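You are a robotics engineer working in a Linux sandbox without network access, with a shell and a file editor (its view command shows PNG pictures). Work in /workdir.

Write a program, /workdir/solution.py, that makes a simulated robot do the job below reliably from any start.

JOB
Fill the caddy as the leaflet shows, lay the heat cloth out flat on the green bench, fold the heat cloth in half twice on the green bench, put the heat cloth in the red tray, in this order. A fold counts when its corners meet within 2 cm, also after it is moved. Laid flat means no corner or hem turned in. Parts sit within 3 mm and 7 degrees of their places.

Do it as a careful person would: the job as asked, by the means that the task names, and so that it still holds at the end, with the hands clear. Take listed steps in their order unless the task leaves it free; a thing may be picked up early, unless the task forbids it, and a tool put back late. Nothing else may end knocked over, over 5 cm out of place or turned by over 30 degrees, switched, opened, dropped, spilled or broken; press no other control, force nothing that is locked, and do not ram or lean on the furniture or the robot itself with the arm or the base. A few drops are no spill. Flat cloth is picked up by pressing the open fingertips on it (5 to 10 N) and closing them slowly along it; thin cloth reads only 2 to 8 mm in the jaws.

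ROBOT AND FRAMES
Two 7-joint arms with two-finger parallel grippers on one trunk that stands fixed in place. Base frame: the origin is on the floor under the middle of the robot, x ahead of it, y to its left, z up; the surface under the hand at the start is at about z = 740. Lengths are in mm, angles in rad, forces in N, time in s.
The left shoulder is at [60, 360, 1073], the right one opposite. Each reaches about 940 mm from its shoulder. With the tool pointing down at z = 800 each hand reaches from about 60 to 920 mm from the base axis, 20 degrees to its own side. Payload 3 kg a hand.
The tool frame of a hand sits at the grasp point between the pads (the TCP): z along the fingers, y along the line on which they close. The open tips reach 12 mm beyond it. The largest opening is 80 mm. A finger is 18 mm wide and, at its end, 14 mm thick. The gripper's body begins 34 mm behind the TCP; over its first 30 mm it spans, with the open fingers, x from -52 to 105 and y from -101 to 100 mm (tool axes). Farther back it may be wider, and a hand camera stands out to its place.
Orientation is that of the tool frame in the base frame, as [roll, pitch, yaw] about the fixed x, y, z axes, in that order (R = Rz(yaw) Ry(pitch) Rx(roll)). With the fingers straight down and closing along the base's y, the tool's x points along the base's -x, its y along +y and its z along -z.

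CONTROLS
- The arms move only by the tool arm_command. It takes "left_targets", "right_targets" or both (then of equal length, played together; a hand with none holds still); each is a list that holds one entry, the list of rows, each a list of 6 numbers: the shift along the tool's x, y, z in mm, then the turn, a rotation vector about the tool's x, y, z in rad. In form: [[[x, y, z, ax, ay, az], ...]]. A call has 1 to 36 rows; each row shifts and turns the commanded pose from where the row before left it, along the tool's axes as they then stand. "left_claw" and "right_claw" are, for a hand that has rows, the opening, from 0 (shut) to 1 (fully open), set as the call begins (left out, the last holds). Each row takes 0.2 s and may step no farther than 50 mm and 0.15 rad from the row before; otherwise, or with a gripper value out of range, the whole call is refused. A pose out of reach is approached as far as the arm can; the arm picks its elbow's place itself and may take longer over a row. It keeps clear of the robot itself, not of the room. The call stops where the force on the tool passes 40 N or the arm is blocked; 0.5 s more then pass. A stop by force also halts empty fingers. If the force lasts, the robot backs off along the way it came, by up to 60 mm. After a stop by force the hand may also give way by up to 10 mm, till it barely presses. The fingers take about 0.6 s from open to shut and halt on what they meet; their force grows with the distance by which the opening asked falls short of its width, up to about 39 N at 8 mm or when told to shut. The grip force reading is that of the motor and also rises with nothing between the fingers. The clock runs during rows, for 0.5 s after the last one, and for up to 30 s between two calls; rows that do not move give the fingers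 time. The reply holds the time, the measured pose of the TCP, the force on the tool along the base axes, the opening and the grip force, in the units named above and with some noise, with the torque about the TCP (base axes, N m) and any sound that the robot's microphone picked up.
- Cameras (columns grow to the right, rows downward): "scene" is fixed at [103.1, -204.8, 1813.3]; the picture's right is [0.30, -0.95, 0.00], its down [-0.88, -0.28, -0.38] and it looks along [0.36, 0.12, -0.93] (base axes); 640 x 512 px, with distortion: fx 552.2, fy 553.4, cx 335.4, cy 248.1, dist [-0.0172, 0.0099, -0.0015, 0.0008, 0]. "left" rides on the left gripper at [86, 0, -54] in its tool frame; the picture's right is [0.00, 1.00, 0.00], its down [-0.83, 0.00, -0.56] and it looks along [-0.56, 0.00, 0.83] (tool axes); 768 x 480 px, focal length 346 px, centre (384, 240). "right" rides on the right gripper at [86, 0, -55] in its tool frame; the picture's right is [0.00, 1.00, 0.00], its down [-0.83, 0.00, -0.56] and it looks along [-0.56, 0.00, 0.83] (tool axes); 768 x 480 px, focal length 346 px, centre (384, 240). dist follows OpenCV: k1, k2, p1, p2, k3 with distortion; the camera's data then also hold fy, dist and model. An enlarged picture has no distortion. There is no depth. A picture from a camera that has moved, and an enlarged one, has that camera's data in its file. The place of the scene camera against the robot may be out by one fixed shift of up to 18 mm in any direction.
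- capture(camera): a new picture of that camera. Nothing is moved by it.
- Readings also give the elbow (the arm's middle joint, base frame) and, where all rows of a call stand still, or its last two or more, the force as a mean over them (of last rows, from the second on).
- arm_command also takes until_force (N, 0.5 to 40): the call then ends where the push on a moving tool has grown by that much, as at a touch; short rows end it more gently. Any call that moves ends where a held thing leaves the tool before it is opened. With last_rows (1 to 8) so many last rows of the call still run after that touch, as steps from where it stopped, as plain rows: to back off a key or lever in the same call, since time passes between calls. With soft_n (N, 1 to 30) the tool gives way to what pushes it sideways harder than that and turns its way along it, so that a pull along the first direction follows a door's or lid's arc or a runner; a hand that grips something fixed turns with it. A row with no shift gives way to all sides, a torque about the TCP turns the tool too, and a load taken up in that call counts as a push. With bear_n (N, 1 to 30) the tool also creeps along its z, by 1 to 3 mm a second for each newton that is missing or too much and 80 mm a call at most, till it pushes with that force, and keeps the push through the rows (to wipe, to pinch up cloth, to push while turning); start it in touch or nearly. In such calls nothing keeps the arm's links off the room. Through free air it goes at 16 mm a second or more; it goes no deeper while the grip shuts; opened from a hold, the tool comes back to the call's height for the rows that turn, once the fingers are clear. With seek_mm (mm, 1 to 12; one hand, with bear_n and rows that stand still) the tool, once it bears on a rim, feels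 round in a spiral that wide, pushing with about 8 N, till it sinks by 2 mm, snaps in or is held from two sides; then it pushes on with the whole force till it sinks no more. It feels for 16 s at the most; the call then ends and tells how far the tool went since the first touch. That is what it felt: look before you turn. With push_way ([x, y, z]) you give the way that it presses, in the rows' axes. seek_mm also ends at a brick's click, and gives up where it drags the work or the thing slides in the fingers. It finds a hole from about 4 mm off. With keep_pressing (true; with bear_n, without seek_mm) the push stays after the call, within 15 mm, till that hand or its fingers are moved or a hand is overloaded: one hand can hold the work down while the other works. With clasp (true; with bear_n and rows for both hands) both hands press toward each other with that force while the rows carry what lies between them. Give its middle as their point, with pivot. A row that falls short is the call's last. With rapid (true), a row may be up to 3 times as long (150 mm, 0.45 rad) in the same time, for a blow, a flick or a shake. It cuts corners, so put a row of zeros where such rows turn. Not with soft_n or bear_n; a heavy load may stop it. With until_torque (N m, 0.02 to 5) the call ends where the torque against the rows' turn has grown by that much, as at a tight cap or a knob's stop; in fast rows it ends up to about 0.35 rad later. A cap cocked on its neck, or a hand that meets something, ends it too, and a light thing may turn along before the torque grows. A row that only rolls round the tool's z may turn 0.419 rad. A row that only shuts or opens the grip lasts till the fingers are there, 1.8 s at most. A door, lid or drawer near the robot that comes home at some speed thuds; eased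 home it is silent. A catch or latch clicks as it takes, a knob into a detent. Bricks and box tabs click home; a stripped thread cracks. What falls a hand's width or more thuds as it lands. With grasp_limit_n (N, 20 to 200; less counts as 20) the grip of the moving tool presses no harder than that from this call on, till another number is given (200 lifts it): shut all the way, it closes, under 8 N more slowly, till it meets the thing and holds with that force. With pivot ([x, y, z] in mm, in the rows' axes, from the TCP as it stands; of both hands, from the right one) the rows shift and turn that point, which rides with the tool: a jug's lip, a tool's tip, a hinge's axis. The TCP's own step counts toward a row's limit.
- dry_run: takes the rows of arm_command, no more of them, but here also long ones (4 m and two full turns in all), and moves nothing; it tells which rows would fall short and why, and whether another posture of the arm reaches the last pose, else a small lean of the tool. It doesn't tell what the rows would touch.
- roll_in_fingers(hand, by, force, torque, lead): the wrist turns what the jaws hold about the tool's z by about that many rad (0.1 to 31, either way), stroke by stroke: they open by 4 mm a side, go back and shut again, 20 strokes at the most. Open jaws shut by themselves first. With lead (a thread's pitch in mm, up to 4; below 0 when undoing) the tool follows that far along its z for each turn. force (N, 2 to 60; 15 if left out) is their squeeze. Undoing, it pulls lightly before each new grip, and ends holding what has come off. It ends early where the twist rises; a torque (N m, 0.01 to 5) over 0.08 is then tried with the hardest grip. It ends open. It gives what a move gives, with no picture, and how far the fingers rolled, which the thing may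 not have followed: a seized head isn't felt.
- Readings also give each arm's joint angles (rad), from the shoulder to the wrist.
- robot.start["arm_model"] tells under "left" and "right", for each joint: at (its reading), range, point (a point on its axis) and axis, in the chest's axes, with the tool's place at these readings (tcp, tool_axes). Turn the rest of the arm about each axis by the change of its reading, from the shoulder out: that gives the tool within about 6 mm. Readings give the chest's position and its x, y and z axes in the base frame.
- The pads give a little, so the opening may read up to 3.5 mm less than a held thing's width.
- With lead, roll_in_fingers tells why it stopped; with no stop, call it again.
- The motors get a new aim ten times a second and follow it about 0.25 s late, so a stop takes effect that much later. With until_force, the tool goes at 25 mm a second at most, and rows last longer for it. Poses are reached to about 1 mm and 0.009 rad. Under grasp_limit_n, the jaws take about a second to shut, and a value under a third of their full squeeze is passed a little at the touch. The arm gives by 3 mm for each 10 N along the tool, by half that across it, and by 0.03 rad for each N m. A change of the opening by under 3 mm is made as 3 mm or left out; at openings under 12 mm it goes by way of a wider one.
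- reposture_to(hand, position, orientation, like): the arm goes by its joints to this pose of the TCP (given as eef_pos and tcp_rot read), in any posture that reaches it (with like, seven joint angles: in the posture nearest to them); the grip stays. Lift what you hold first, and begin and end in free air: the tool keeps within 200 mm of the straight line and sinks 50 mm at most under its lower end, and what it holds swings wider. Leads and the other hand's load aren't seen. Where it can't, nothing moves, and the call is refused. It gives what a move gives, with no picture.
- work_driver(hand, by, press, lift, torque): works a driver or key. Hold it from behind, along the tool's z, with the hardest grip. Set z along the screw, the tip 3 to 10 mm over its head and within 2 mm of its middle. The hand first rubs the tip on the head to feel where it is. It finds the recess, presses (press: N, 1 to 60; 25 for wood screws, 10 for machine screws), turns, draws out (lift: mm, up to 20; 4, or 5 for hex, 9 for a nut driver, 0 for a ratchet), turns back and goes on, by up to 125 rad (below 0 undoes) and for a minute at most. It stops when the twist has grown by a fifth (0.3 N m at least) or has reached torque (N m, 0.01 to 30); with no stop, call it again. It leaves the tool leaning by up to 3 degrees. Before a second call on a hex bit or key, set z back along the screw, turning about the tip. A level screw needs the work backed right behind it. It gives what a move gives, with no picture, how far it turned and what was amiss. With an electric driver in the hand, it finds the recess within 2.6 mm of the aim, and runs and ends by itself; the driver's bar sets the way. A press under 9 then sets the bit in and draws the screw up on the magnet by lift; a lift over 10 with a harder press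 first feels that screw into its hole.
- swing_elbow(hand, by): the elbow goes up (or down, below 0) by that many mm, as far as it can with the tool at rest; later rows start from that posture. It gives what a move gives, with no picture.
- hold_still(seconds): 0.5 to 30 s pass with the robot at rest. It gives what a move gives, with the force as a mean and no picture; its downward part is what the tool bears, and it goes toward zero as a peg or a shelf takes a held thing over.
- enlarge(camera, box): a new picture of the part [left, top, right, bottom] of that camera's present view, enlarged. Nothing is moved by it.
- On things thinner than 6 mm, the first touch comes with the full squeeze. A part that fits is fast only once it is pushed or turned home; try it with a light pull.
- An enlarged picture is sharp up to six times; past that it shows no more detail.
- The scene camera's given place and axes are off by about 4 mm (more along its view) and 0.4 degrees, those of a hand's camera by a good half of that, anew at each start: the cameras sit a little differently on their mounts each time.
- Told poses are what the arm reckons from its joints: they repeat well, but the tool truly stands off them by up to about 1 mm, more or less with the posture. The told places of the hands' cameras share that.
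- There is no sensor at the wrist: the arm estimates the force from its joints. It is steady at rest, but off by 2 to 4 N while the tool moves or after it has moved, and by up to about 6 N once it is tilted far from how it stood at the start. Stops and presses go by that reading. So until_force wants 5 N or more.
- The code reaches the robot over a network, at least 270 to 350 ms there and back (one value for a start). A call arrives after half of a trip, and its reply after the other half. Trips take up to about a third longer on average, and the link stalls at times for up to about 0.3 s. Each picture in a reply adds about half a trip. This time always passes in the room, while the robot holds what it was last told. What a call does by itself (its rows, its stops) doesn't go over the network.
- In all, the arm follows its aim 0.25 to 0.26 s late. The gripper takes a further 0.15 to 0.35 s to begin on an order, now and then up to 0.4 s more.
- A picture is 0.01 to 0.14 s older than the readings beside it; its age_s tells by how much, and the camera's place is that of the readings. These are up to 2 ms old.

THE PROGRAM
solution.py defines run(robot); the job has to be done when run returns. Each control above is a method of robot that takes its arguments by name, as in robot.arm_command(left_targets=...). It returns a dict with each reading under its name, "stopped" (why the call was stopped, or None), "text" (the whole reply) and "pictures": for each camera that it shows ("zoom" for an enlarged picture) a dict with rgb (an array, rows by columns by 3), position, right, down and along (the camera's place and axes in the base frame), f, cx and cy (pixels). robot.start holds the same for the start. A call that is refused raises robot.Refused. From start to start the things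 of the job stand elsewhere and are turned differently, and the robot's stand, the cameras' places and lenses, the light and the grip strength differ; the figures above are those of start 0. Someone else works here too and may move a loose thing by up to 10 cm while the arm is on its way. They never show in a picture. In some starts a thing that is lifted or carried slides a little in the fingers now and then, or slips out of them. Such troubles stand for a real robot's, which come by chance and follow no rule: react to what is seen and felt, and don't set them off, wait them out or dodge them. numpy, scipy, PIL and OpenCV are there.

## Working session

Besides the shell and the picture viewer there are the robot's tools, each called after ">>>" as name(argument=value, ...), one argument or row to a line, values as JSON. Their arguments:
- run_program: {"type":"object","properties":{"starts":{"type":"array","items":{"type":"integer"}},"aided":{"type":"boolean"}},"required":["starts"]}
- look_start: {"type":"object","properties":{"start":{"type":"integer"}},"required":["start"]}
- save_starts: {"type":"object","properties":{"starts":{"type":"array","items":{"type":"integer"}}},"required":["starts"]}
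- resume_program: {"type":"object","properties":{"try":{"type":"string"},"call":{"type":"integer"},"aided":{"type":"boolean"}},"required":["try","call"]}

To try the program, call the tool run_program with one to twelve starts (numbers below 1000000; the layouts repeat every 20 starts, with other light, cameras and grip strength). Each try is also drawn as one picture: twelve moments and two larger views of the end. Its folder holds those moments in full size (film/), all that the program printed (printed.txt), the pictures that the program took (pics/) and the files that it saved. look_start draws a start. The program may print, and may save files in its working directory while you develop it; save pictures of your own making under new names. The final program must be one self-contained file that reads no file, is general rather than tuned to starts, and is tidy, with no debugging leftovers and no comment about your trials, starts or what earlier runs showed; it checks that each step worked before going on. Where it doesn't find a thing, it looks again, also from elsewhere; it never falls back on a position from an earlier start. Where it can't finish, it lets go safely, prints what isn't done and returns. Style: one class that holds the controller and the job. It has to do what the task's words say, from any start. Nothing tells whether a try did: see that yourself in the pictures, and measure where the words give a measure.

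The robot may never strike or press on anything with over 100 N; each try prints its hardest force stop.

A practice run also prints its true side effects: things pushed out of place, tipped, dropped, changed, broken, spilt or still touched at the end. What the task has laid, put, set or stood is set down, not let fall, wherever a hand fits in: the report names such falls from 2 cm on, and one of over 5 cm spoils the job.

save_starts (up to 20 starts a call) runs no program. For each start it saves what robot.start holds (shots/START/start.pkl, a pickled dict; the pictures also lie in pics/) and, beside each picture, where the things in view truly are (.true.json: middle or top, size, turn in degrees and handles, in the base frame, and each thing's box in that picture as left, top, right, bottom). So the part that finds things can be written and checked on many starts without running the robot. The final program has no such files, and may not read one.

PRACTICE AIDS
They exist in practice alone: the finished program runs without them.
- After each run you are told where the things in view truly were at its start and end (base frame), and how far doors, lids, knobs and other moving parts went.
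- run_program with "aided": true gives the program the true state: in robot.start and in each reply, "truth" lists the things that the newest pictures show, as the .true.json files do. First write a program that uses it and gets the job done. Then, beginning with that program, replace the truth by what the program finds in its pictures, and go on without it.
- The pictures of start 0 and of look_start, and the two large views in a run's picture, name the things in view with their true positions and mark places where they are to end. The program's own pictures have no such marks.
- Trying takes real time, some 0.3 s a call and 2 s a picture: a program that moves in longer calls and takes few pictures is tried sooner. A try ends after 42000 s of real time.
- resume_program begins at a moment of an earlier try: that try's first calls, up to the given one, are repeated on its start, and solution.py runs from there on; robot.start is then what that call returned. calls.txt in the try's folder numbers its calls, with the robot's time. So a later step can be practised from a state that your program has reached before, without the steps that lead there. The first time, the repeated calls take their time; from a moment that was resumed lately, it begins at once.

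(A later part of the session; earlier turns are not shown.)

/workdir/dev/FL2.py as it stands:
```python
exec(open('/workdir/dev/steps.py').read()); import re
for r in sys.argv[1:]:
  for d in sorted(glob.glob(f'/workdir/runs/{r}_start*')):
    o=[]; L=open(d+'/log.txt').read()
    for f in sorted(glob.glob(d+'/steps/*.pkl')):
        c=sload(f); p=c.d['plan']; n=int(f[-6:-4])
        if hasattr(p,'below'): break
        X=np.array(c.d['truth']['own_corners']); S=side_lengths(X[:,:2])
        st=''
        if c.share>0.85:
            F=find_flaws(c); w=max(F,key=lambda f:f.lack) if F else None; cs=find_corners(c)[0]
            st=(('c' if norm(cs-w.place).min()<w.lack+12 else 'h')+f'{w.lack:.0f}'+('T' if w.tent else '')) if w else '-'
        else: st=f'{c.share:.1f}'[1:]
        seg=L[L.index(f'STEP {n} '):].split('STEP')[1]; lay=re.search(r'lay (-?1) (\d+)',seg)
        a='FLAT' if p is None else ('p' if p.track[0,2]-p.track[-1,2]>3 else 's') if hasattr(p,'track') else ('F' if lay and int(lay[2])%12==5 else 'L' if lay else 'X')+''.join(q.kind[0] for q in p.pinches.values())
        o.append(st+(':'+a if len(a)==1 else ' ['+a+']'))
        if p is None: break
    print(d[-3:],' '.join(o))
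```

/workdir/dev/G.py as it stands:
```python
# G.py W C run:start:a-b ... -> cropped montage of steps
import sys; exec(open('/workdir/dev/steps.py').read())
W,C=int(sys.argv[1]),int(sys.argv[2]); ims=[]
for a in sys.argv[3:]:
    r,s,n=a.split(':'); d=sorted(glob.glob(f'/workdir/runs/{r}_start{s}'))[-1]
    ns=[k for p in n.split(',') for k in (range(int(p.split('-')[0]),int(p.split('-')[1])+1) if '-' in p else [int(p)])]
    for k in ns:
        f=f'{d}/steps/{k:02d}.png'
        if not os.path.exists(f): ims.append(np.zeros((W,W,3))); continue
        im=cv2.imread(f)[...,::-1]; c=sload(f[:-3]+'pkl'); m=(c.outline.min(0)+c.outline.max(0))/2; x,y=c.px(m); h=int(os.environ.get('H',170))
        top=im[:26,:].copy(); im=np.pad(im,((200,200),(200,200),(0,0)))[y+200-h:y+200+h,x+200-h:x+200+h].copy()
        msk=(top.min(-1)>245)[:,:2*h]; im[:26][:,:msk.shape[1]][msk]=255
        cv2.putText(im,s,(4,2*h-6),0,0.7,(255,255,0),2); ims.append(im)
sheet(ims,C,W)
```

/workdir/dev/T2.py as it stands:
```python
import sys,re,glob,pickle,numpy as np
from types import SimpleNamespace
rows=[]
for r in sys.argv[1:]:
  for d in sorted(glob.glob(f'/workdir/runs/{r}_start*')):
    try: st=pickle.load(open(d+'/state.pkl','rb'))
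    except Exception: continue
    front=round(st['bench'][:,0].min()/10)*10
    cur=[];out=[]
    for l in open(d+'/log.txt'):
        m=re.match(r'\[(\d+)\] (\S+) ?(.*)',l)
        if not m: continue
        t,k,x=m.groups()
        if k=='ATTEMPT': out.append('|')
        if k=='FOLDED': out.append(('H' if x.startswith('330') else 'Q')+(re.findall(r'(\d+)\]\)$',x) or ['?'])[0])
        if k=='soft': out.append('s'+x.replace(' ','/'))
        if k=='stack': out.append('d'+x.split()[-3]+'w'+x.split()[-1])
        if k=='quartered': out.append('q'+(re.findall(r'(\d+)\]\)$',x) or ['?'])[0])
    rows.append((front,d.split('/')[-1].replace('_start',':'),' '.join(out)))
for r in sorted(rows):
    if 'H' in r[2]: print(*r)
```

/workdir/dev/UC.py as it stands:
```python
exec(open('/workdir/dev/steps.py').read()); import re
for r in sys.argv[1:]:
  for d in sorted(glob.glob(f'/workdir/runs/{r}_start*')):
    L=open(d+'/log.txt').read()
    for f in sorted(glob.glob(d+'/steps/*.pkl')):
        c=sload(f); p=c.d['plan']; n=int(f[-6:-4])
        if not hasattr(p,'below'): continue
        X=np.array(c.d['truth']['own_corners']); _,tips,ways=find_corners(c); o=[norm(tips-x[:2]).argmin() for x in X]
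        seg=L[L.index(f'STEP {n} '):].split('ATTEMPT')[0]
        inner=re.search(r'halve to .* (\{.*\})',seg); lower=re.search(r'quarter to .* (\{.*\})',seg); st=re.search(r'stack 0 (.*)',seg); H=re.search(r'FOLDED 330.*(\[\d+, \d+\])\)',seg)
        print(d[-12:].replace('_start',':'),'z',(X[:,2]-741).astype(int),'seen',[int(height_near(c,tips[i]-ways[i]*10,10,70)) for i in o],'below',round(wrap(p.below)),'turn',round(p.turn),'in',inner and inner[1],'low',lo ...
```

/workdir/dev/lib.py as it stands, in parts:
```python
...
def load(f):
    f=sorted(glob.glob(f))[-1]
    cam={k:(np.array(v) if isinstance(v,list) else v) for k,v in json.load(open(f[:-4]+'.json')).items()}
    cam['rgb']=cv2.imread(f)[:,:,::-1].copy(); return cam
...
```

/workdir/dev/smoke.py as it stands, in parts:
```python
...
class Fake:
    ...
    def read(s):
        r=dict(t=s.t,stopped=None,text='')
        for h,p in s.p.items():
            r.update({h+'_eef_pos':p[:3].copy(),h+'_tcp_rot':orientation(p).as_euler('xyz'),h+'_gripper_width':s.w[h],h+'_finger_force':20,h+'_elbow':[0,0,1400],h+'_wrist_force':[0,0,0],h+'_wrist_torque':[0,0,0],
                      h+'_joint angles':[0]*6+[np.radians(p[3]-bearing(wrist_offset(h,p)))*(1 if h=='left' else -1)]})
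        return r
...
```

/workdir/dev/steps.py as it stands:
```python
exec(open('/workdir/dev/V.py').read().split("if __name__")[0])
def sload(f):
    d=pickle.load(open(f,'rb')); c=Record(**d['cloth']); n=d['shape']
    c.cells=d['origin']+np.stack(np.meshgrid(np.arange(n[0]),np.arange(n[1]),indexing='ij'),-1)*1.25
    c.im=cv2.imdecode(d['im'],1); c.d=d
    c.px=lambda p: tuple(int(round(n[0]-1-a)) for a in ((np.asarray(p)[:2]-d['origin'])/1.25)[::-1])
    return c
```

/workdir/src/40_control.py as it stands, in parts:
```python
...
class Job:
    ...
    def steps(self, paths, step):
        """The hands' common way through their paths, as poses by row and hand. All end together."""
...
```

>>> run_program(
  starts=[320,321,322,323,324,325,326,327,328,329,330,331],
  aided=true,
)

```text
start 320: the program ran to its end; ended at 1013 s after 421 calls; force stops 5, the hardest at 70 N; side effects: kit tray was pushed out of place; picture: runs/155_start320/film.png
truly, at the start (base frame, mm): wooden caddy middle [434.0, 250.0, 757.0], turned 25.0 degrees; green stringer tube middle [587.0, 342.0, 797.0], turned -82.0 degrees; red stringer tube middle [608.0, 216.0, 797.0], turned -75.0 degrees; blue stringer tube middle [428.0, 53.0, 797.0], turned -102.0 degrees; black stringer tube middle [591.0, 126.0, 797.0], turned -124.0 degrees; short candle middle [283.0, 350.0, 779.0], turned -97.0 degrees; short candle middle [257.0, 141.0, 779.0], turned -62.0 degrees; candle block middle [532.0, 37.0, 765.0], turned -132.0 degrees; glue bottle middle [347.0, -111.0, 784.0], turned 85.0 degrees; heat cloth middle [491.0, -115.0, 759.0], its own corners [[451.0, -11.0, 741.0], [424.0, -156.0, 753.0], [492.0, -268.0, 753.0], [606.0, -71.0, 741.0]],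 37% lying open; green bench top [570.0, -107.0, 740.0], turned 90.0 degrees; kit tray top [440.0, -485.0, 744.0], turned -90.0 degrees; leaflet middle [771.0, 85.0, 873.0], turned -80.0 degrees; red tray middle [440.0, -485.0, 755.0], turned -90.0 degrees
truly, at the end (base frame, mm): wooden caddy middle [437.0, 248.0, 757.0], turned 25.0 degrees; green stringer tube middle [482.0, 300.0, 805.0], turned -83.0 degrees; red stringer tube middle [367.0, 247.0, 805.0], turned -75.0 degrees; blue stringer tube middle [444.0, 282.0, 805.0], turned -103.0 degrees; black stringer tube middle [406.0, 264.0, 805.0], turned -125.0 degrees; short candle middle [432.0, 214.0, 787.0], turned -116.0 degrees; short candle middle [394.0, 197.0, 787.0], turned -63.0 degrees; candle block middle [466.0, 229.0, 773.0], turned -155.0 degrees; glue bottle middle [504.0, 247.0, 792.0], turned 87.0 degrees; heat cloth middle [446.0, -538.0, 748.0], its own corners [[530.0, -464.0, 746.0], [529.0, -472.0, 760.0], [525.0, -459.0, 748.0], [535.0, -463.0, 749.0]], 26% lying open; green bench top [570.0, -107.0, 740.0], turned 90.0 degrees; kit tray top [440.0, -538.0, 744.0], turned -90.0 degrees; red tray middle [440.0, -538.0, 755.0], turned -90.0 degrees

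start 321: the program ran to its end; ended at 1032 s after 427 calls; force stops 0; side effects: none; picture: runs/155_start321/film.png
truly, at the start (base frame, mm): wooden caddy middle [622.0, 442.0, 757.0], turned 170.0 degrees; green stringer tube middle [615.0, 309.0, 797.0], turned -89.0 degrees; red stringer tube middle [674.0, 297.0, 797.0], turned -68.0 degrees; blue stringer tube middle [591.0, 164.0, 797.0], turned -65.0 degrees; black stringer tube middle [718.0, 58.0, 797.0], turned -79.0 degrees; short candle middle [504.0, 272.0, 779.0], turned -123.0 degrees; short candle middle [383.0, 342.0, 779.0], turned -121.0 degrees; candle block middle [603.0, 235.0, 765.0], turned 101.0 degrees; glue bottle middle [425.0, 175.0, 784.0], turned -49.0 degrees; heat cloth middle [546.0, -106.0, 760.0], its own corners [[539.0, -5.0, 741.0], [491.0, -136.0, 753.0], [505.0, -260.0, 762.0], [667.0, -60.0, 741.0]], 37% lying open; green bench top [670.0, -57.0, 740.0], turned 90.0 degrees; leaflet middle [867.0, 215.0, 873.0], turned -89.0 degrees
truly, at the end (base frame, mm): wooden caddy middle [623.0, 445.0, 757.0], turned 169.0 degrees; green stringer tube middle [555.0, 430.0, 805.0], turned -92.0 degrees; red stringer tube middle [678.0, 405.0, 805.0], turned -68.0 degrees; blue stringer tube middle [596.0, 422.0, 805.0], turned -66.0 degrees; black stringer tube middle [637.0, 413.0, 805.0], turned -82.0 degrees; short candle middle [647.0, 469.0, 787.0], turned -101.0 degrees; short candle middle [687.0, 461.0, 787.0], turned -122.0 degrees; candle block middle [610.0, 476.0, 773.0], turned 169.0 degrees; glue bottle middle [570.0, 484.0, 792.0], turned -51.0 degrees; heat cloth middle [535.0, -433.0, 749.0], its own corners [[602.0, -347.0,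 752.0], [605.0, -342.0, 755.0], [614.0, -350.0, 754.0], [606.0, -353.0, 758.0]], 26% lying open; green bench top [670.0, -57.0, 740.0], turned 90.0 degrees; kit tray top [544.0, -434.0, 744.0], turned -88.0 degrees; red tray middle [544.0, -434.0, 755.0], turned -88.0 degrees

start 322: the program ran to its end; ended at 2057 s after 784 calls; force stops 0; side effects: none; picture: runs/155_start322/film.png
truly, at the start (base frame, mm): wooden caddy middle [596.0, 366.0, 757.0], turned 86.0 degrees; green stringer tube middle [702.0, 461.0, 797.0], turned -86.0 degrees; red stringer tube middle [698.0, 403.0, 797.0], turned -86.0 degrees; blue stringer tube middle [703.0, 346.0, 797.0], turned -56.0 degrees; black stringer tube middle [728.0, 124.0, 797.0], turned -104.0 degrees; short candle middle [531.0, 549.0, 779.0], turned -94.0 degrees; short candle middle [591.0, 498.0, 779.0], turned -55.0 degrees; candle block middle [506.0, 127.0, 765.0], turned -53.0 degrees; glue bottle middle [572.0, 576.0, 784.0], turned -100.0 degrees; heat cloth middle [589.0, 22.0, 760.0], its own corners [[553.0, 127.0, 747.0], [508.0, 3.0, 746.0], [546.0, -110.0, 741.0], [729.0, 63.0, 741.0]], 34% lying open; green bench top [720.0, 43.0, 740.0], turned 90.0 degrees; red tray middle [590.0, -335.0, 755.0], turned -90.0 degrees
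truly, at the end (base frame, mm): wooden caddy middle [595.0, 368.0, 757.0], turned 84.0 degrees; green stringer tube middle [574.0, 434.0, 805.0], turned -86.0 degrees; red stringer tube middle [561.0, 309.0, 805.0], turned -85.0 degrees; blue stringer tube middle [569.0, 393.0, 805.0], turned -57.0 degrees; black stringer tube middle [565.0, 350.0, 805.0], turned -104.0 degrees; short candle middle [617.0, 306.0, 787.0], turned -93.0 degrees; short candle middle [621.0, 347.0, 787.0], turned -135.0 degrees; candle block middle [625.0, 384.0, 773.0], turned -95.0 degrees; glue bottle middle [628.0, 425.0, 792.0], turned -101.0 degrees; heat cloth middle [600.0, -5.0, 742.0], its own corners [[711.0, 164.0, 746.0], [698.0, -162.0, 744.0], [434.0, -171.0, 741.0], [448.0, 150.0, 755.0]], 87% lying open; green bench top [720.0, 43.0, 740.0], turned 90.0 degrees; kit tray top [591.0, -338.0, 744.0], turned -90.0 degrees; red tray middle [591.0, -338.0, 755.0], turned -90.0 degrees

start 323: the program ran to its end; ended at 2035 s after 790 calls; force stops 1, the hardest at 64 N; side effects: none; picture: runs/155_start323/film.png
truly, at the start (base frame, mm): wooden caddy middle [455.0, 296.0, 757.0], turned -107.0 degrees; green stringer tube middle [437.0, 440.0, 797.0], turned -109.0 degrees; red stringer tube middle [579.0, 364.0, 797.0], turned -104.0 degrees; blue stringer tube middle [564.0, 216.0, 797.0], turned -107.0 degrees; black stringer tube middle [669.0, 171.0, 797.0], turned -62.0 degrees; short candle middle [345.0, 414.0, 779.0], turned -54.0 degrees; short candle middle [427.0, 501.0, 779.0], turned -60.0 degrees; candle block middle [261.0, 315.0, 765.0], turned -32.0 degrees; glue bottle middle [310.0, 158.0, 784.0], turned 168.0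 degrees; heat cloth middle [496.0, 13.0, 762.0], its own corners [[455.0, 98.0, 749.0], [431.0, -33.0, 743.0], [518.0, -133.0, 741.0], [519.0, 81.0, 741.0]], 29% lying open; green bench top [570.0, 43.0, 740.0], turned 90.0 degrees; kit tray top [440.0, -335.0, 744.0], turned -90.0 degrees; leaflet middle [714.0, 423.0, 873.0], turned -91.0 degrees; red tray middle [440.0, -335.0, 755.0], turned -90.0 degrees
truly, at the end (base frame, mm): wooden caddy middle [456.0, 296.0, 757.0], turned -108.0 degrees; green stringer tube middle [463.0, 227.0, 805.0], turned -112.0 degrees; red stringer tube middle [502.0, 347.0, 805.0], turned -108.0 degrees; blue stringer tube middle [475.0, 267.0, 805.0], turned -110.0 degrees; black stringer tube middle [489.0, 308.0, 805.0], turned -66.0 degrees; short candle middle [447.0, 362.0, 787.0], turned 25.0 degrees; short candle middle [435.0, 323.0, 787.0], turned -95.0 degrees; candle block middle [423.0, 287.0, 773.0], turned -108.0 degrees; glue bottle middle [411.0, 248.0, 792.0], turned 150.0 degrees; heat cloth middle [590.0, -46.0, 742.0], its own corners [[697.0, -253.0, 742.0], [384.0, -147.0, 747.0], [493.0, 159.0, 747.0], [731.0, 20.0, 744.0]], 90% lying open; green bench top [570.0, 43.0, 740.0], turned 90.0 degrees; kit tray top [440.0, -338.0, 744.0], turned -90.0 degrees; red tray middle [440.0, -338.0, 755.0], turned -90.0 degrees; leaflet middle [712.0, 423.0, 873.0], turned -91.0 degrees

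start 324: the program ran to its end; ended at 814 s after 364 calls; force stops 0; side effects: none; picture: runs/155_start324/film.png
truly, at the start (base frame, mm): wooden caddy middle [451.0, 182.0, 757.0], turned 85.0 degrees; green stringer tube middle [710.0, 236.0, 797.0], turned -69.0 degrees; red stringer tube middle [616.0, 190.0, 797.0], turned -118.0 degrees; blue stringer tube middle [639.0, 236.0, 797.0], turned -107.0 degrees; black stringer tube middle [556.0, 89.0, 797.0], turned -58.0 degrees; short candle middle [382.0, 335.0, 779.0], turned -106.0 degrees; short candle middle [522.0, 311.0, 779.0], turned -74.0 degrees; candle block middle [358.0, 236.0, 765.0], turned 84.0 degrees; glue bottle middle [470.0, 465.0, 784.0], turned 47.0 degrees; heat cloth middle [550.0, -50.0, 760.0], its own corners [[518.0, 44.0, 748.0], [477.0, -81.0, 742.0], [569.0, -206.0, 741.0], [650.0, 24.0, 741.0]], 32% lying open; green bench top [670.0, -57.0, 740.0], turned 90.0 degrees; kit tray top [540.0, -435.0, 744.0], turned -90.0 degrees; red tray middle [540.0, -435.0, 755.0], turned -90.0 degrees; leaflet middle [847.0, 226.0, 873.0], turned -92.0 degrees
truly, at the end (base frame, mm): wooden caddy middle [452.0, 177.0, 757.0], turned 84.0 degrees; green stringer tube middle [430.0, 243.0, 805.0], turned -70.0 degrees; red stringer tube middle [417.0, 117.0, 805.0], turned -118.0 degrees; blue stringer tube middle [425.0, 201.0, 805.0], turned -107.0 degrees; black stringer tube middle [421.0, 159.0, 805.0], turned -59.0 degrees; short candle middle [477.0, 156.0, 787.0], turned -137.0 degrees; short candle middle [473.0, 115.0, 787.0], turned -73.0 degrees; candle block middle [481.0, 193.0, 773.0], turned 84.0 degrees; glue bottle middle [485.0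, 235.0, 792.0], turned 46.0 degrees; heat cloth middle [538.0, -435.0, 747.0], its own corners [[613.0, -350.0, 751.0], [609.0, -349.0, 745.0], [612.0, -352.0, 746.0], [615.0, -352.0, 747.0]], 26% lying open; green bench top [670.0, -57.0, 740.0], turned 90.0 degrees; kit tray top [541.0, -437.0, 744.0], turned -90.0 degrees; red tray middle [541.0, -437.0, 755.0], turned -90.0 degrees

start 325: the program ran to its end; ended at 1913 s after 775 calls; force stops 2, the hardest at 57 N; side effects: none; picture: runs/155_start325/film.png
truly, at the start (base frame, mm): wooden caddy middle [531.0, 165.0, 757.0], turned 81.0 degrees; green stringer tube middle [609.0, 420.0, 797.0], turned -71.0 degrees; red stringer tube middle [621.0, 305.0, 797.0], turned -116.0 degrees; blue stringer tube middle [691.0, 158.0, 797.0], turned -70.0 degrees; black stringer tube middle [665.0, 112.0, 797.0], turned -74.0 degrees; short candle middle [464.0, 464.0, 779.0], turned -91.0 degrees; short candle middle [431.0, 255.0, 779.0], turned -122.0 degrees; candle block middle [650.0, 478.0, 765.0], turned 20.0 degrees; glue bottle middle [556.0, 418.0, 784.0], turned -143.0 degrees; heat cloth middle [563.0, -28.0, 759.0], its own corners [[559.0, 71.0, 750.0], [470.0, -30.0, 741.0], [527.0, -172.0, 741.0], [660.0, -26.0, 741.0]], 38% lying open; green bench top [670.0, -7.0, 740.0], turned 90.0 degrees; kit tray top [540.0, -385.0, 744.0], turned -90.0 degrees; leaflet middle [833.0, 195.0, 873.0], turned -88.0 degrees; red tray middle [540.0, -385.0, 755.0], turned -90.0 degrees
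truly, at the end (base frame, mm): wooden caddy middle [532.0, 165.0, 757.0], turned 78.0 degrees; green stringer tube middle [516.0, 232.0, 805.0], turned -74.0 degrees; red stringer tube middle [492.0, 109.0, 805.0], turned -118.0 degrees; blue stringer tube middle [508.0, 191.0, 805.0], turned -72.0 degrees; black stringer tube middle [500.0, 150.0, 805.0], turned -76.0 degrees; short candle middle [547.0, 101.0, 787.0], turned -93.0 degrees; short candle middle [555.0, 140.0, 787.0], turned -125.0 degrees; candle block middle [564.0, 178.0, 773.0], turned -12.0 degrees; glue bottle middle [572.0, 219.0, 792.0], turned -141.0 degrees; heat cloth middle [534.0, -380.0, 748.0], its own corners [[609.0, -294.0, 748.0], [606.0, -293.0, 746.0], [606.0, -298.0, 759.0], [602.0, -313.0, 748.0]], 26% lying open; green bench top [670.0, -7.0, 740.0], turned 90.0 degrees; kit tray top [543.0, -383.0, 744.0], turned -88.0 degrees; red tray middle [543.0, -383.0, 755.0], turned -88.0 degrees

start 326: the program ran to its end; ended at 825 s after 372 calls; force stops 1, the hardest at 52 N; side effects: none; picture: runs/155_start326/film.png
truly, at the start (base frame, mm): wooden caddy middle [446.0, 227.0, 757.0], turned -84.0 degrees; green stringer tube middle [590.0, 392.0, 797.0], turned -123.0 degrees; red stringer tube middle [572.0, 202.0, 797.0], turned -84.0 degrees; blue stringer tube middle [609.0, 295.0, 797.0], turned -84.0 degrees; black stringer tube middle [630.0, 222.0, 797.0], turned -128.0 degrees; short candle middle [398.0, 441.0, 779.0], turned -66.0 degrees; short candle middle [311.0, 361.0, 779.0], turned -79.0 degrees; candle block middle [589.0, 520.0, 765.0], turned -144.0 degrees; glue bottle middle [323.0, 151.0, 784.0], turned 113.0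 degrees; heat cloth middle [581.0, -35.0, 758.0], its own corners [[565.0, 28.0, 741.0], [535.0, -104.0, 752.0], [598.0, -187.0, 741.0], [690.0, 72.0, 741.0]], 37% lying open; green bench top [620.0, -7.0, 740.0], turned 90.0 degrees; kit tray top [490.0, -385.0, 744.0], turned -90.0 degrees; red tray middle [490.0, -385.0, 755.0], turned -90.0 degrees; leaflet middle [806.0, 272.0, 873.0], turned -97.0 degrees
truly, at the end (base frame, mm): wooden caddy middle [446.0, 230.0, 757.0], turned -85.0 degrees; green stringer tube middle [480.0, 170.0, 805.0], turned -122.0 degrees; red stringer tube middle [468.0, 296.0, 805.0], turned -83.0 degrees; blue stringer tube middle [476.0, 212.0, 805.0], turned -85.0 degrees; black stringer tube middle [473.0, 254.0, 805.0], turned -130.0 degrees; short candle middle [417.0, 247.0, 787.0], turned -120.0 degrees; short candle middle [413.0, 287.0, 787.0], turned 141.0 degrees; candle block middle [420.0, 209.0, 773.0], turned -176.0 degrees; glue bottle middle [424.0, 168.0, 792.0], turned 113.0 degrees; heat cloth middle [486.0, -383.0, 748.0], its own corners [[563.0, -299.0, 749.0], [556.0, -295.0, 745.0], [558.0, -298.0, 746.0], [565.0, -300.0, 748.0]], 26% lying open; green bench top [620.0, -7.0, 740.0], turned 90.0 degrees; kit tray top [491.0, -387.0, 744.0], turned -90.0 degrees; red tray middle [491.0, -387.0, 755.0], turned -90.0 degrees

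start 327: the program ran to its end; ended at 2037 s after 808 calls; force stops 1, the hardest at 50 N; side effects: none; picture: runs/155_start327/film.png
truly, at the start (base frame, mm): wooden caddy middle [425.0, 160.0, 757.0], turned -64.0 degrees; green stringer tube middle [485.0, 374.0, 797.0], turned -62.0 degrees; red stringer tube middle [593.0, 285.0, 797.0], turned -114.0 degrees; blue stringer tube middle [574.0, 229.0, 797.0], turned -60.0 degrees; black stringer tube middle [553.0, 113.0, 797.0], turned -92.0 degrees; short candle middle [424.0, 359.0, 779.0], turned -79.0 degrees; short candle middle [279.0, 314.0, 779.0], turned -125.0 degrees; candle block middle [618.0, 75.0, 765.0], turned 82.0 degrees; glue bottle middle [507.0, 304.0, 784.0], turned 15.0 degrees; heat cloth middle [498.0, -114.0, 763.0], its own corners [[503.0, -33.0, 741.0], [423.0, -134.0, 741.0], [492.0, -257.0, 741.0], [569.0, -38.0, 741.0]], 26% lying open; green bench top [570.0, -57.0, 740.0], turned 90.0 degrees; kit tray top [440.0, -435.0, 744.0], turned -90.0 degrees; leaflet middle [774.0, 292.0, 873.0], turned -85.0 degrees; red tray middle [440.0, -435.0, 755.0], turned -90.0 degrees
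truly, at the end (base frame, mm): wooden caddy middle [425.0, 161.0, 757.0], turned -65.0 degrees; green stringer tube middle [477.0, 115.0, 805.0], turned -63.0 degrees; red stringer tube middle [423.0, 230.0, 805.0], turned -113.0 degrees; blue stringer tube middle [459.0, 153.0, 805.0], turned -60.0 degrees; black stringer tube middle [440.0, 192.0, 805.0], turned -92.0 degrees; short candle middle [391.0, 166.0, 787.0], turned -120.0 degrees; short candle middle [374.0, 202.0, 787.0], turned 147.0 degrees; candle block middle [408.0, 132.0, 773.0], turned 116.0 degrees; glue bottle middle [425.0, 95.0, 792.0], turned 16.0 degrees; heat cloth middle [520.0, -146.0, 742.0], its own corners [[696.0, -298.0, 743.0], [376.0, -311.0, 760.0], [345.0, 8.0, 741.0], [669.0, 5.0, 751.0]], 95% lying open; green bench top [570.0, -57.0, 740.0], turned 90.0 degrees; kit tray top [439.0, -433.0, 744.0], turned -88.0 degrees; red tray middle [439.0, -433.0, 755.0], turned -88.0 degrees

start 328: the program ran to its end; ended at 896 s after 386 calls; force stops 1, the hardest at 44 N; side effects: none; picture: runs/155_start328/film.png
truly, at the start (base frame, mm): wooden caddy middle [492.0, 326.0, 757.0], turned -89.0 degrees; green stringer tube middle [668.0, 486.0, 797.0], turned -87.0 degrees; red stringer tube middle [720.0, 428.0, 797.0], turned -87.0 degrees; blue stringer tube middle [665.0, 399.0, 797.0], turned -61.0 degrees; black stringer tube middle [650.0, 316.0, 797.0], turned -108.0 degrees; short candle middle [440.0, 580.0, 779.0], turned -115.0 degrees; short candle middle [352.0, 464.0, 779.0], turned -64.0 degrees; candle block middle [693.0, 231.0, 765.0], turned -144.0 degrees; glue bottle middle [551.0, 538.0, 784.0], turned -169.0 degrees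; heat cloth middle [561.0, 25.0, 758.0], its own corners [[534.0, 115.0, 741.0], [492.0, -28.0, 741.0], [585.0, -119.0, 741.0], [669.0, 106.0, 741.0]], 33% lying open; green bench top [670.0, 93.0, 740.0], turned 90.0 degrees; kit tray top [540.0, -285.0, 744.0], turned -90.0 degrees; red tray middle [540.0, -285.0, 755.0], turned -90.0 degrees
truly, at the end (base frame, mm): wooden caddy middle [492.0, 328.0, 757.0], turned -89.0 degrees; green stringer tube middle [522.0, 265.0, 805.0], turned -87.0 degrees; red stringer tube middle [518.0, 391.0, 805.0], turned -85.0 degrees; blue stringer tube middle [521.0, 307.0, 805.0], turned -61.0 degrees; black stringer tube middle [520.0, 349.0, 805.0], turned -107.0 degrees; short candle middle [462.0, 387.0, 787.0], turned -110.0 degrees; short candle middle [463.0, 346.0, 787.0], turned -155.0 degrees; candle block middle [465.0, 309.0, 773.0], turned -178.0 degrees; glue bottle middle [466.0, 268.0, 792.0], turned -175.0 degrees; heat cloth middle [538.0, -294.0, 748.0], its own corners [[615.0, -209.0, 750.0], [613.0, -210.0, 745.0], [611.0, -212.0, 747.0], [615.0, -211.0, 748.0]], 25% lying open; green bench top [670.0, 93.0, 740.0], turned 90.0 degrees; kit tray top [540.0, -288.0, 744.0], turned -90.0 degrees; red tray middle [540.0, -288.0, 755.0], turned -90.0 degrees

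start 329: the program ran to its end; ended at 891 s after 382 calls; force stops 0; side effects: none; picture: runs/155_start329/film.png
truly, at the start (base frame, mm): wooden caddy middle [580.0, 441.0, 757.0], turned 126.0 degrees; green stringer tube middle [741.0, 433.0, 797.0], turned -65.0 degrees; red stringer tube middle [730.0, 391.0, 797.0], turned -91.0 degrees; blue stringer tube middle [643.0, 192.0, 797.0], turned -107.0 degrees; black stringer tube middle [755.0, 119.0, 797.0], turned -72.0 degrees; short candle middle [447.0, 496.0, 779.0], turned -93.0 degrees; short candle middle [440.0, 378.0, 779.0], turned -80.0 degrees; candle block middle [577.0, 227.0, 765.0], turned -7.0 degrees; glue bottle middle [508.0, 84.0, 784.0], turned -35.0 degrees; heat cloth middle [610.0, 59.0, 759.0], its own corners [[569.0, 108.0, 741.0], [542.0, 26.0, 744.0], [646.0, -66.0, 741.0], [699.0, 174.0, 741.0]], 32% lying open; green bench top [720.0, 43.0, 740.0], turned 90.0 degrees; kit tray top [590.0, -335.0, 744.0], turned -90.0 degrees; red tray middle [590.0, -335.0, 755.0], turned -90.0 degrees
truly, at the end (base frame, mm): wooden caddy middle [580.0, 439.0, 757.0], turned 125.0 degrees; green stringer tube middle [521.0, 474.0, 805.0], turned -64.0 degrees; red stringer tube middle [594.0, 371.0, 805.0], turned -91.0 degrees; blue stringer tube middle [545.0, 440.0, 805.0], turned -109.0 degrees; black stringer tube middle [569.0, 406.0, 805.0], turned -72.0 degrees; short candle middle [614.0, 439.0, 787.0], turned -138.0 degrees; short candle middle [638.0, 406.0, 787.0], turned -78.0 degrees; candle block middle [593.0, 470.0, 773.0], turned 36.0 degrees; glue bottle middle [568.0, 505.0, 792.0], turned 0.0 degrees; heat cloth middle [588.0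, -335.0, 747.0], its own corners [[660.0, -248.0, 748.0], [664.0, -252.0, 748.0], [660.0, -252.0, 752.0], [657.0, -244.0, 747.0]], 26% lying open; green bench top [720.0, 43.0, 740.0], turned 90.0 degrees; kit tray top [591.0, -337.0, 744.0], turned -90.0 degrees; red tray middle [591.0, -337.0, 755.0], turned -90.0 degrees

start 330: the program ran to its end; ended at 1527 s after 600 calls; force stops 1, the hardest at 55 N; side effects: none; picture: runs/155_start330/film.png
truly, at the start (base frame, mm): wooden caddy middle [469.0, 394.0, 757.0], turned 88.0 degrees; green stringer tube middle [564.0, 405.0, 797.0], turned -91.0 degrees; red stringer tube middle [567.0, 348.0, 797.0], turned -87.0 degrees; blue stringer tube middle [515.0, 185.0, 797.0], turned -56.0 degrees; black stringer tube middle [507.0, 238.0, 797.0], turned -64.0 degrees; short candle middle [290.0, 385.0, 779.0], turned -112.0 degrees; short candle middle [366.0, 433.0, 779.0], turned -116.0 degrees; candle block middle [412.0, 204.0, 765.0], turned -146.0 degrees; glue bottle middle [269.0, 275.0, 784.0], turned 101.0 degrees; heat cloth middle [508.0, -64.0, 759.0], its own corners [[496.0, -3.0, 741.0], [446.0, -122.0, 747.0], [509.0, -206.0, 741.0], [565.0, 8.0, 741.0]], 30% lying open; green bench top [570.0, -7.0, 740.0], turned 90.0 degrees; kit tray top [440.0, -385.0, 744.0], turned -90.0 degrees; leaflet middle [709.0, 362.0, 873.0], turned -87.0 degrees; red tray middle [440.0, -385.0, 755.0], turned -90.0 degrees
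truly, at the end (base frame, mm): wooden caddy middle [469.0, 393.0, 757.0], turned 87.0 degrees; red stringer tube middle [437.0, 332.0, 805.0], turned -89.0 degrees; blue stringer tube middle [441.0, 416.0, 805.0], turned -58.0 degrees; black stringer tube middle [439.0, 374.0, 805.0], turned -66.0 degrees; short candle middle [493.0, 332.0, 787.0], turned -114.0 degrees; short candle middle [495.0, 373.0, 787.0], turned -118.0 degrees; candle block middle [498.0, 410.0, 773.0], turned 177.0 degrees; heat cloth middle [445.0, -396.0, 748.0], its own corners [[531.0, -320.0, 748.0], [535.0, -330.0, 749.0], [534.0, -333.0, 759.0], [534.0, -330.0, 745.0]], 26% lying open; green bench top [570.0, -7.0, 740.0], turned 90.0 degrees; kit tray top [441.0, -386.0, 744.0], turned -90.0 degrees; red tray middle [441.0, -386.0, 755.0], turned -90.0 degrees; leaflet middle [709.0, 362.0, 873.0], turned -87.0 degrees

start 331: the program ran to its end; ended at 2046 s after 807 calls; force stops 1, the hardest at 44 N; side effects: none; picture: runs/155_start331/film.png
truly, at the start (base frame, mm): wooden caddy middle [476.0, 293.0, 757.0], turned -123.0 degrees; green stringer tube middle [583.0, 456.0, 797.0], turned -56.0 degrees; red stringer tube middle [595.0, 357.0, 797.0], turned -89.0 degrees; blue stringer tube middle [632.0, 309.0, 797.0], turned -107.0 degrees; black stringer tube middle [658.0, 125.0, 797.0], turned -72.0 degrees; short candle middle [480.0, 460.0, 779.0], turned -117.0 degrees; short candle middle [384.0, 448.0, 779.0], turned -62.0 degrees; candle block middle [486.0, 511.0, 765.0], turned 169.0 degrees; glue bottle middle [303.0, 305.0, 784.0], turned 95.0 degrees; heat cloth middle [565.0, -33.0, 759.0], its own corners [[544.0,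 47.0, 741.0], [512.0, -82.0, 743.0], [588.0, -185.0, 741.0], [664.0, 34.0, 741.0]], 37% lying open; green bench top [620.0, 43.0, 740.0], turned 90.0 degrees; kit tray top [490.0, -335.0, 744.0], turned -90.0 degrees; leaflet middle [787.0, 378.0, 873.0], turned -83.0 degrees; red tray middle [490.0, -335.0, 755.0], turned -90.0 degrees
truly, at the end (base frame, mm): wooden caddy middle [482.0, 294.0, 757.0], turned -125.0 degrees; green stringer tube middle [469.0, 226.0, 805.0], turned -54.0 degrees; red stringer tube middle [541.0, 330.0, 805.0], turned -89.0 degrees; blue stringer tube middle [492.0, 261.0, 805.0], turned -107.0 degrees; black stringer tube middle [517.0, 295.0, 805.0], turned -77.0 degrees; short candle middle [470.0, 326.0, 787.0], turned -176.0 degrees; short candle middle [493.0, 360.0, 787.0], turned -69.0 degrees; candle block middle [448.0, 296.0, 773.0], turned 145.0 degrees; glue bottle middle [424.0, 261.0, 792.0], turned -38.0 degrees; heat cloth middle [504.0, -70.0, 743.0], its own corners [[670.0, 92.0, 744.0], [337.0, 88.0, 741.0], [350.0, -239.0, 746.0], [658.0, -233.0, 745.0]], 93% lying open; green bench top [620.0, 43.0, 740.0], turned 90.0 degrees; kit tray top [489.0, -332.0, 744.0], turned -90.0 degrees; red tray middle [489.0, -332.0, 755.0], turned -90.0 degrees
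```

```bash
cd /workdir; dev/S2.sh 155; python dev/FL2.py 155 | cut -c1-700; python dev/UC.py 155; grep -H "ragged" runs/155_start*/log.txt | awk '{print substr($1,15,3), $(NF-1), $NF}' | tr '\n' ';'
```

```text
320 C321 |398: .4 hch hcc r r H+7 !slip Q+19 Q+20 Q+18 DONE983 !45N !47N !70N !47N !55N UNF the right hand cannot get to [ 440. -675.  830.]
321 C346 |424: .4 hch hcc r r H+9 !slip Q+20 r Q+17 Q+13 DONE1026
322 C312 |393: .3 hch hcc r r H+11 Q+21 r Q+19 Q+20 hc !slip |1088: hhh .6 hcc hcc r r r hcc r r r .9 r .9 r .9 r r .9 r !stop UNF dev time limit
323 C337 |417: .3 hch .8 hch .9 r r r r hcc !slip r r r H+9 !slip !slip Q+28 r Q+28 hc |1366: .4 hhc .4 hhh .6 .6 hch r .9 r r r r r r r UNF dev time limit
324 C270 |347: .3 hcc hcc r H+12 !slip Q+9 Q+7 DONE809
325 C294 |371: .4 hch hcc r r r r hcc r r r r r H+17 !slip Q+20 r Q+19 hc |1366: .4 hcc hcc r H+24 !slip Q+20 r Q+22 Q+20 DONE1907
326 C275 |351: .4 hch hcc r H+7 !slip Q+9 Q+11 DONE820
327 C277 |353: hcc .3 hcc hcc r r hcc r r r r H+28 !stop !slip Q+27 r Q+26 Q+26 Q+26 hc |1379: .4 hcc hhc r r r r r r hcc r r UNF dev time limit
328 C286 |364: .3 hcc !slip hcc r H+10 !slip Q+7 Q+8 Q+6 DONE890
329 C300 |377: .3 hcc hcc r H+5 !slip Q+10 Q+11 DONE861
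330 C280 |355: .3 hch .8 hcc !55N r r r r r hcc !stop r r r r r r r H+15 !slip Q+22 Q+17 DONE1494
331 C329 |404: .4 hch .8 !stop hhc .7 hcc !stop r r r H+7 !slip Q+25 hh |1014: hch .4 hhc .4 hhc .6 hch .7 hcc r r r r r r r r r hcc r UNF dev time limit
320 .4 [Lch] c56 [Lcc] h3T:p c1:s - [FLAT]
321 .4 [Lch] c51 [Lcc] h12T:p h13T:p - [FLAT]
322 .3 [Lch] c44T [Lcc] c13T:p c8T:p - [FLAT]
323 .3 [Lch] .8 [Lch] h39T:p c27T:p h31T:p c33T:p c503T [Lcc] c7:s c6:s c2:s c2 [FLAT]
324 .3 [Lcc] h30 [Lcc] c4:p - [FLAT]
325 .4 [Lch] c50T [Lcc] c15:p c16:p c16:s c16:p c13 [Fcc] c5:s c3:s c0:s c10:s c10:s c4 [FLAT]
326 .4 [Lch] h15T [Lcc] c9T:p - [FLAT]
327 .3 [Xcc] .3 [Lcc] h14T [Lcc] c12T:p c19:s c14T [Fcc] h17:s c17:s c4:s c1:s c4 [FLAT]
328 .3 [Lcc] h28 [Lcc] c12T:p - [FLAT]
329 .3 [Lcc] h14T [Lcc] c3T:p - [FLAT]
330 .3 [Lch] .8 [Lcc] h21:s h20:p h12:s h13:p h13:s h11 [Fcc] h30:s c46T:s h6:s c6:s c6:s c3:s c4:s c3 [FLAT]
331 .4 [Lch] .8 [Lhc] .7 [Lcc] h18T:p h16T:p c0:s - [FLAT]
155:320 z [0 7 0 0] seen [6, 8, 4, 2] below 19 turn 0 in {2, 3} low {0, 3} [6, 7] 45 [ -6 0 -3 -13] [-5 0 -5 7] [ 0 2 3 11] 18 17 3.9
155:321 z [0 0 0 0] seen [3, 7, 4, 3] below 180 turn 0 in {1, 2} low {0, 1} [3, 9] -45 [-5 0 8 1] [ 0 0 -10 -5] [ 0 6 9 19] 21 16 4.8
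155:322 z [0 2 7 0] seen [7, 7, 8, 4] below 180 turn 0 in {0, 1} low {0, 3} [6, 11] -45 [-1 0 5 -4] [ 2 0 -12 -8] [ 0 1 11 18] 21 15 5.4
155:323 z [0 0 5 0] seen [5, 10, 12, 3] below 0 turn 0 in {2, 3} low {0, 3} [6, 9] 45 [-20 0 1 -20] [16 0 -3 7] [0 0 7 7] 29 28 4.2
155:324 z [0 0 0 7] seen [5, 3, 4, 7] below 9 turn 0 in {2, 3} low {1, 2} [9, 12] -45 [-1 0 2 0] [5 0 0 4] [0 1 2 7] 7 6 4.8
155:325 z [ 8  9  0 11] seen [12, 11, 6, 9] below -86 turn 70 in {1, 2} low {2, 3} [12, 17] -45 [ 3 0 8 -1] [ 5 0 -7 0] [ 0 2 3 19] 20 13 4.8
155:325 z [ 3  7  0 10] seen [6, 10, 6, 9] below -83 turn 70 in {0, 3} low {0, 1} [10, 24] -45 [ 0 0 -7 -3] [ 1 0 -17 -4] [ 0 2 3 18] 20 19 4.4
155:326 z [0 0 0 0] seen [7, 5, 5, 3] below 4 turn 0 in {2, 3} low {1, 2} [5, 7] -45 [1 0 7 4] [ 4 0 -2 1] [0 2 3 3] 9 9 5.0
155:327 z [ 6 18  8  4] seen [10, 15, 11, 11] below 14 turn 0 in {0, 1} low {0, 3} [11, 28] 45 [ 5 0 -11 -2] [ -4 0 -24 -7] [ 3 4 3 16] 26 26 4.9
155:328 z [0 0 0 4] seen [4, 8, 8, 5] below -5 turn 0 in {2, 3} low {1, 2} [8, 10] -45 [ 4 0 1 -1] [2 0 2 6] [0 2 3 4] 7 6 4.4
155:329 z [0 1 1 0] seen [3, 8, 8, 6] below 176 turn 0 in {0, 1} low {0, 3} [4, 5] -45 [-1 0 3 -1] [ 4 0 -5 -2] [2 2 2 5] 10 10 5.1
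155:330 z [10  9  7 10] seen [13, 9, 7, 12] below 10 turn 0 in {0, 1} low {0, 3} [10, 15] 45 [ -6 0 -11 -15] [3 0 7 7] [ 0 2 4 15] 21 17 5.0
155:331 z [5 0 0 0] seen [6, 8, 7, 4] below -4 turn 0 in {2, 3} low {1, 2} [5, 7] -45 [ 8 0 12 -4] [ -2 0 -11 8] [0 1 2 3] 25 25 4.3
320 5.22 6.0;320 8.0 10.0;320 18.6 10.0;320 17.68 9.0;320 13.21 13.0;321 7.6 5.0;321 4.2 4.0;321 18.77 15.0;321 17.68 15.0;322 8.84 9.0;322 8.07 6.0;322 18.27 13.0;322 20.18 14.0;323 11.0 13.0;323 9.68 5.0;323 26.07 12.0;324 5.87 7.0;324 7.64 8.0;324 12.1 12.0;324 11.0 17.0;325 12.1 14.0;325 8.0 10.0;325 21.05 19.0;325 11.0 13.0;325 7.18 7.0;325 18.91 12.0;325 15.7 17.0;326 4.0 6.0;326 5.13 7.0;326 10.82 9.0;326 13.54 14.0;327 13.99 13.0;327 8.0 10.0;327 14.51 15.0;327 14.86 14.0;327 14.61 14.0;328 8.0 10.0;328 4.0 6.0;328 9.69 8.0;328 9.8 8.0;328 9.0 15.0;329 9.02 10.0;329 7.94 7.0;329 14.96 11.0;329 13.96 14.0;330 12.0 14.0;330 10.0 12.0;330 14.58 8.0;330 15.0 17.0;331 12.14 10.0;331 6.0 8.0;331 25.25 8.0;
```

```bash
cd /workdir; python dev/T2.py 155; tail -22 runs/155_start320/log.txt | cut -c1-420; for s in 323 331 320 324; do grep -E "pinch|soft|quarter to|left the tool" runs/155_start$s/log.txt | grep -A6 "quarter to" | cut -c1-200 | head -7; done
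```

```text
210 155:323 | H9 s4.8/9.8 d29w4.2 q28 Q28 Q28 |
220 155:320 | H7 s5.1/7.4 d18w3.9 q19 Q19 Q20 Q18
220 155:327 | H28 s6.1/4.3 d26w4.9 q27 Q27 Q26 Q26 Q26 |
220 155:330 | H15 s5.0/3.2 d21w5.0 q22 Q22 Q17
260 155:331 | H7 s5.9/3.9 d25w4.3 q25 Q25 |
270 155:326 | H7 s5.0/9.3 d9w5.0 q9 Q9 Q11
320 155:321 | H9 s5.3/5.0 d21w4.8 q20 Q20 Q17 Q13
320 155:324 | H12 s5.6/4.8 d7w4.8 q9 Q9 Q7
320 155:325 | H17 s5.8/2.8 d20w4.8 q20 Q20 Q19 | H24 s5.8/4.7 d20w4.4 q20 Q20 Q22 Q20
320 155:328 | H10 s5.3/5.4 d7w4.4 q7 Q7 Q8 Q6
360 155:322 | H11 s4.8/10.7 s5.7/2.8 d21w5.4 q21 Q21 Q19 Q20 |
370 155:329 | H5 s5.0/11.0 s5.8/3.5 d10w5.1 q10 Q10 Q11
[923] STEP 11 [[606.0, -241.0, 741.0], [612.0, -254.0, 753.0], [606.0, -237.0, 744.0], [612.0, -238.0, 743.0]] None
[927] ragged 69 [ 613. -239.] 34 17.68 9.0
[927] fin [ 432.33 -364.97] corner [ 410.57 -374.11] angle -148.6
[938] STEP 12 [[606.0, -241.0, 741.0], [612.0, -254.0, 753.0], [606.0, -237.0, 744.0], [612.0, -238.0, 743.0]] {'right': (([ 430., -377.,  756.,  -14.,    0.,    0.]), 36)}
[949] pinch [('right', (759.5), 3.7, 45.1)]
[949] fin held 3.7 ([[0, 0, 0], [6, -13, 12], [0, 3, 3], [6, 2, 2]], [19])
[960] drawn 1.9 ([[0, 0, 5], [0, -8, 19], [-5, 5, 7], [5, 1, 8]], [18]) [ 367.88 -609.12  763.5     0.01    0.      0.  ]
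[978] cloth (([ 441.16, -536.72]), (0.2627266988062443))
[978] FOLDED 165.0 True [163. 167. 171. 172.] [13.0] ([[0, 0, 5], [-1, -8, 19], [-5, 5, 7], [5, 1, 8]], [18])
[978] STEP 13 [[530.0, -464.0, 746.0], [529.0, -472.0, 760.0], [525.0, -459.0, 748.0], [535.0, -463.0, 749.0]] None
[983] ragged 73 [ 533. -463.] 40 13.21 13.0
[983] ALL DONE
[991] move (['head pan, tilt: [-0.176, 0.997]', 'stopped in row 32 (right hand): the force on the tool passed its limit at 45 N (the readings are from after the stop); the commanded pose is now the measured one'], [('right', ([ 440., -674.,  840.,   90.,    2.,   -0.]), ([ 440., -675.,  830.,   90.,    0.,    0.]))])
[993] move (['head pan, tilt: [-0.176, 0.997]', 'stopped in row 5 (right hand): the force on the tool passed its limit at 47 N (the readings are from after the stop); the commanded pose is now the measured one'], [('right', ([ 437., -666.,  968.,   91.,   -3.,    1.]), ([ 440., -674., 1090.,   90.,    2.,   -0.]))])
[997] reset_posture 
[1001] move (['head pan, tilt: [-0.176, 0.997]', 'stopped in row 15 (right hand): the force on the tool passed its limit at 70 N (the readings are from after the stop); the commanded pose is now the measured one'], [('right', ([ 439., -672.,  949.,   90.,    0.,    0.]), ([ 440., -675.,  830.,   90.,    0.,    0.]))])
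[1004] reset_posture 
[1005] move (['head pan, tilt: [-0.176, 0.997]', 'stopped in row 2 (right hand): the force on the tool passed its limit at 47 N (the readings are from after the stop); the commanded pose is now the measured one'], [('right', ([ 437., -666.,  967.,   90.,   -2.,    1.]), ([ 439., -672., 1090.,   90.,    0.,    0.]))])
[1009] reset_posture 
[1013] move (['head pan, tilt: [-0.176, 0.997]', 'stopped in row 15 (right hand): the force on the tool passed its limit at 55 N (the readings are from after the stop); the commanded pose is now the measured one'], [('right', ([ 439., -672.,  948.,   89.,    0.,    0.]), ([ 440., -675.,  830.,   90.,    0.,    0.]))])
[1013] UNFINISHED the right hand cannot get to [ 440. -675.  830.]
[1013] end
[1125] quarter to [ 555.33 -174.5   200.  ] [557.48 -74.89 754.53  -0.77  22.     0.  ] [ 755.31 -440.   1016.05    0.    -23.      0.  ] {0, 3}
[1138] pinch [('right', (757.3), 1.7, 41.1)]
[1161] pinch [('right', (757.8), 3.4, 44.2)]
[1169] soft 4.8 9.8
[1183] move (['stopped in row 10 (right hand): the held thing left the tool; the commanded pose is now the measured one'], [('right', ([ 756., -506.,  998.,   22.,   -4.,  -77.]), ([ 755., -611.,  785
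[1200] move (['stopped in row 6 (right hand): the held thing left the tool; the commanded pose is now the measured one'], [('right', ([696., -77., 779.,  20., -23.,  -0.]), ([ 474., -209.,  778.,  110
[1342] pinch [('left', (758.3), 2.5, 44.4)]
[881] quarter to [561.95 -62.87 -70.  ] [575.95 -77.03 754.53  -4.5   22.     0.  ] [ 212.5    65.31 1016.05   90.    -23.     -0.  ] {1, 2}
[895] pinch [('right', (756.8), 4.3, 22.9)]
[902] soft 5.9 3.9
[919] move (['stopped in row 10 (right hand): the held thing left the tool; the commanded pose is now the measured one'], [('right', ([339.,  65., 767.,  90., -23.,  -0.]), ([ 588., -147.,  778.,   20
[999] pinch [('left', (759.6), 7.4, 3.6)]
[1003] pinch [('left', (760.3), 0.0, 19.3)]
[1060] pinch [('right', (758.9), 3.1, 6.0), ('left', (759.2), 2.7, 11.0)]
[752] quarter to [ 525.33 -319.5   200.  ] [576.99 -47.06 754.53  19.73  22.     0.  ] [ 725.31 -585.   1016.05    0.    -23.      0.  ] {0, 3}
[765] pinch [('right', (757.4), 3.1, 44.9)]
[770] grip ('stopped in row 4 (right hand): the held thing left the tool; the commanded pose is now the measured one', [('right', ([576.5, -46.7, 757.4]), ([ 1.8,  1.6, -0.2]), 5.1)])
[772] soft 5.1 7.4
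[793] move (['head pan, tilt: [-0.176, 0.997]', 'stopped in row 6 (right hand): the held thing left the tool; the commanded pose is now the measured one'], [('right', ([ 724., -756.,  785.,    9.,  -2
[901] pinch [('right', (757.1), 0.0, 34.8)]
[949] pinch [('right', (759.5), 3.7, 45.1)]
[646] quarter to [ 616.95 -167.87  -70.  ] [ 661.11 -143.34  754.53    8.74   22.      0.  ] [ 260.    -39.69 1016.05   90.    -23.     -0.  ] {1, 2}
[660] pinch [('right', (758.1), 3.9, 31.4)]
[667] soft 5.6 4.8
[685] move (['stopped in row 10 (right hand): the held thing left the tool; the commanded pose is now the measured one'], [('right', ([381., -40., 766.,  90., -23.,   0.]), ([ 643., -252.,  778.,   20
[774] pinch [('right', (756.5), 3.9, 33.1)]
```

```bash
cd /workdir && cat > dev/FS.py <<'E'
# FS.py run start... -> step numbers of halve / quarter pinch / first quarter view
exec(open('/workdir/dev/steps.py').read())
out=[]
for s in sys.argv[2:]:
    ns=[]
    for f in sorted(glob.glob(f'/workdir/runs/{sys.argv[1]}_start{s}/steps/*.pkl')):
        p=pickle.load(open(f,'rb'))['plan']; n=int(f[-6:-4])
        if hasattr(p,'below'): ns.append(n)
        if hasattr(p,'bend'): ns+=[n,n+1]; break
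    out.append(f"{sys.argv[1]}:{s}:"+','.join(map(str,ns)))
print(' '.join(out))
E
H=150 python dev/G.py 260 6 $(python dev/FS.py 155 323 331 320 327 321 322 324 328)
```

```text
(no output)
```

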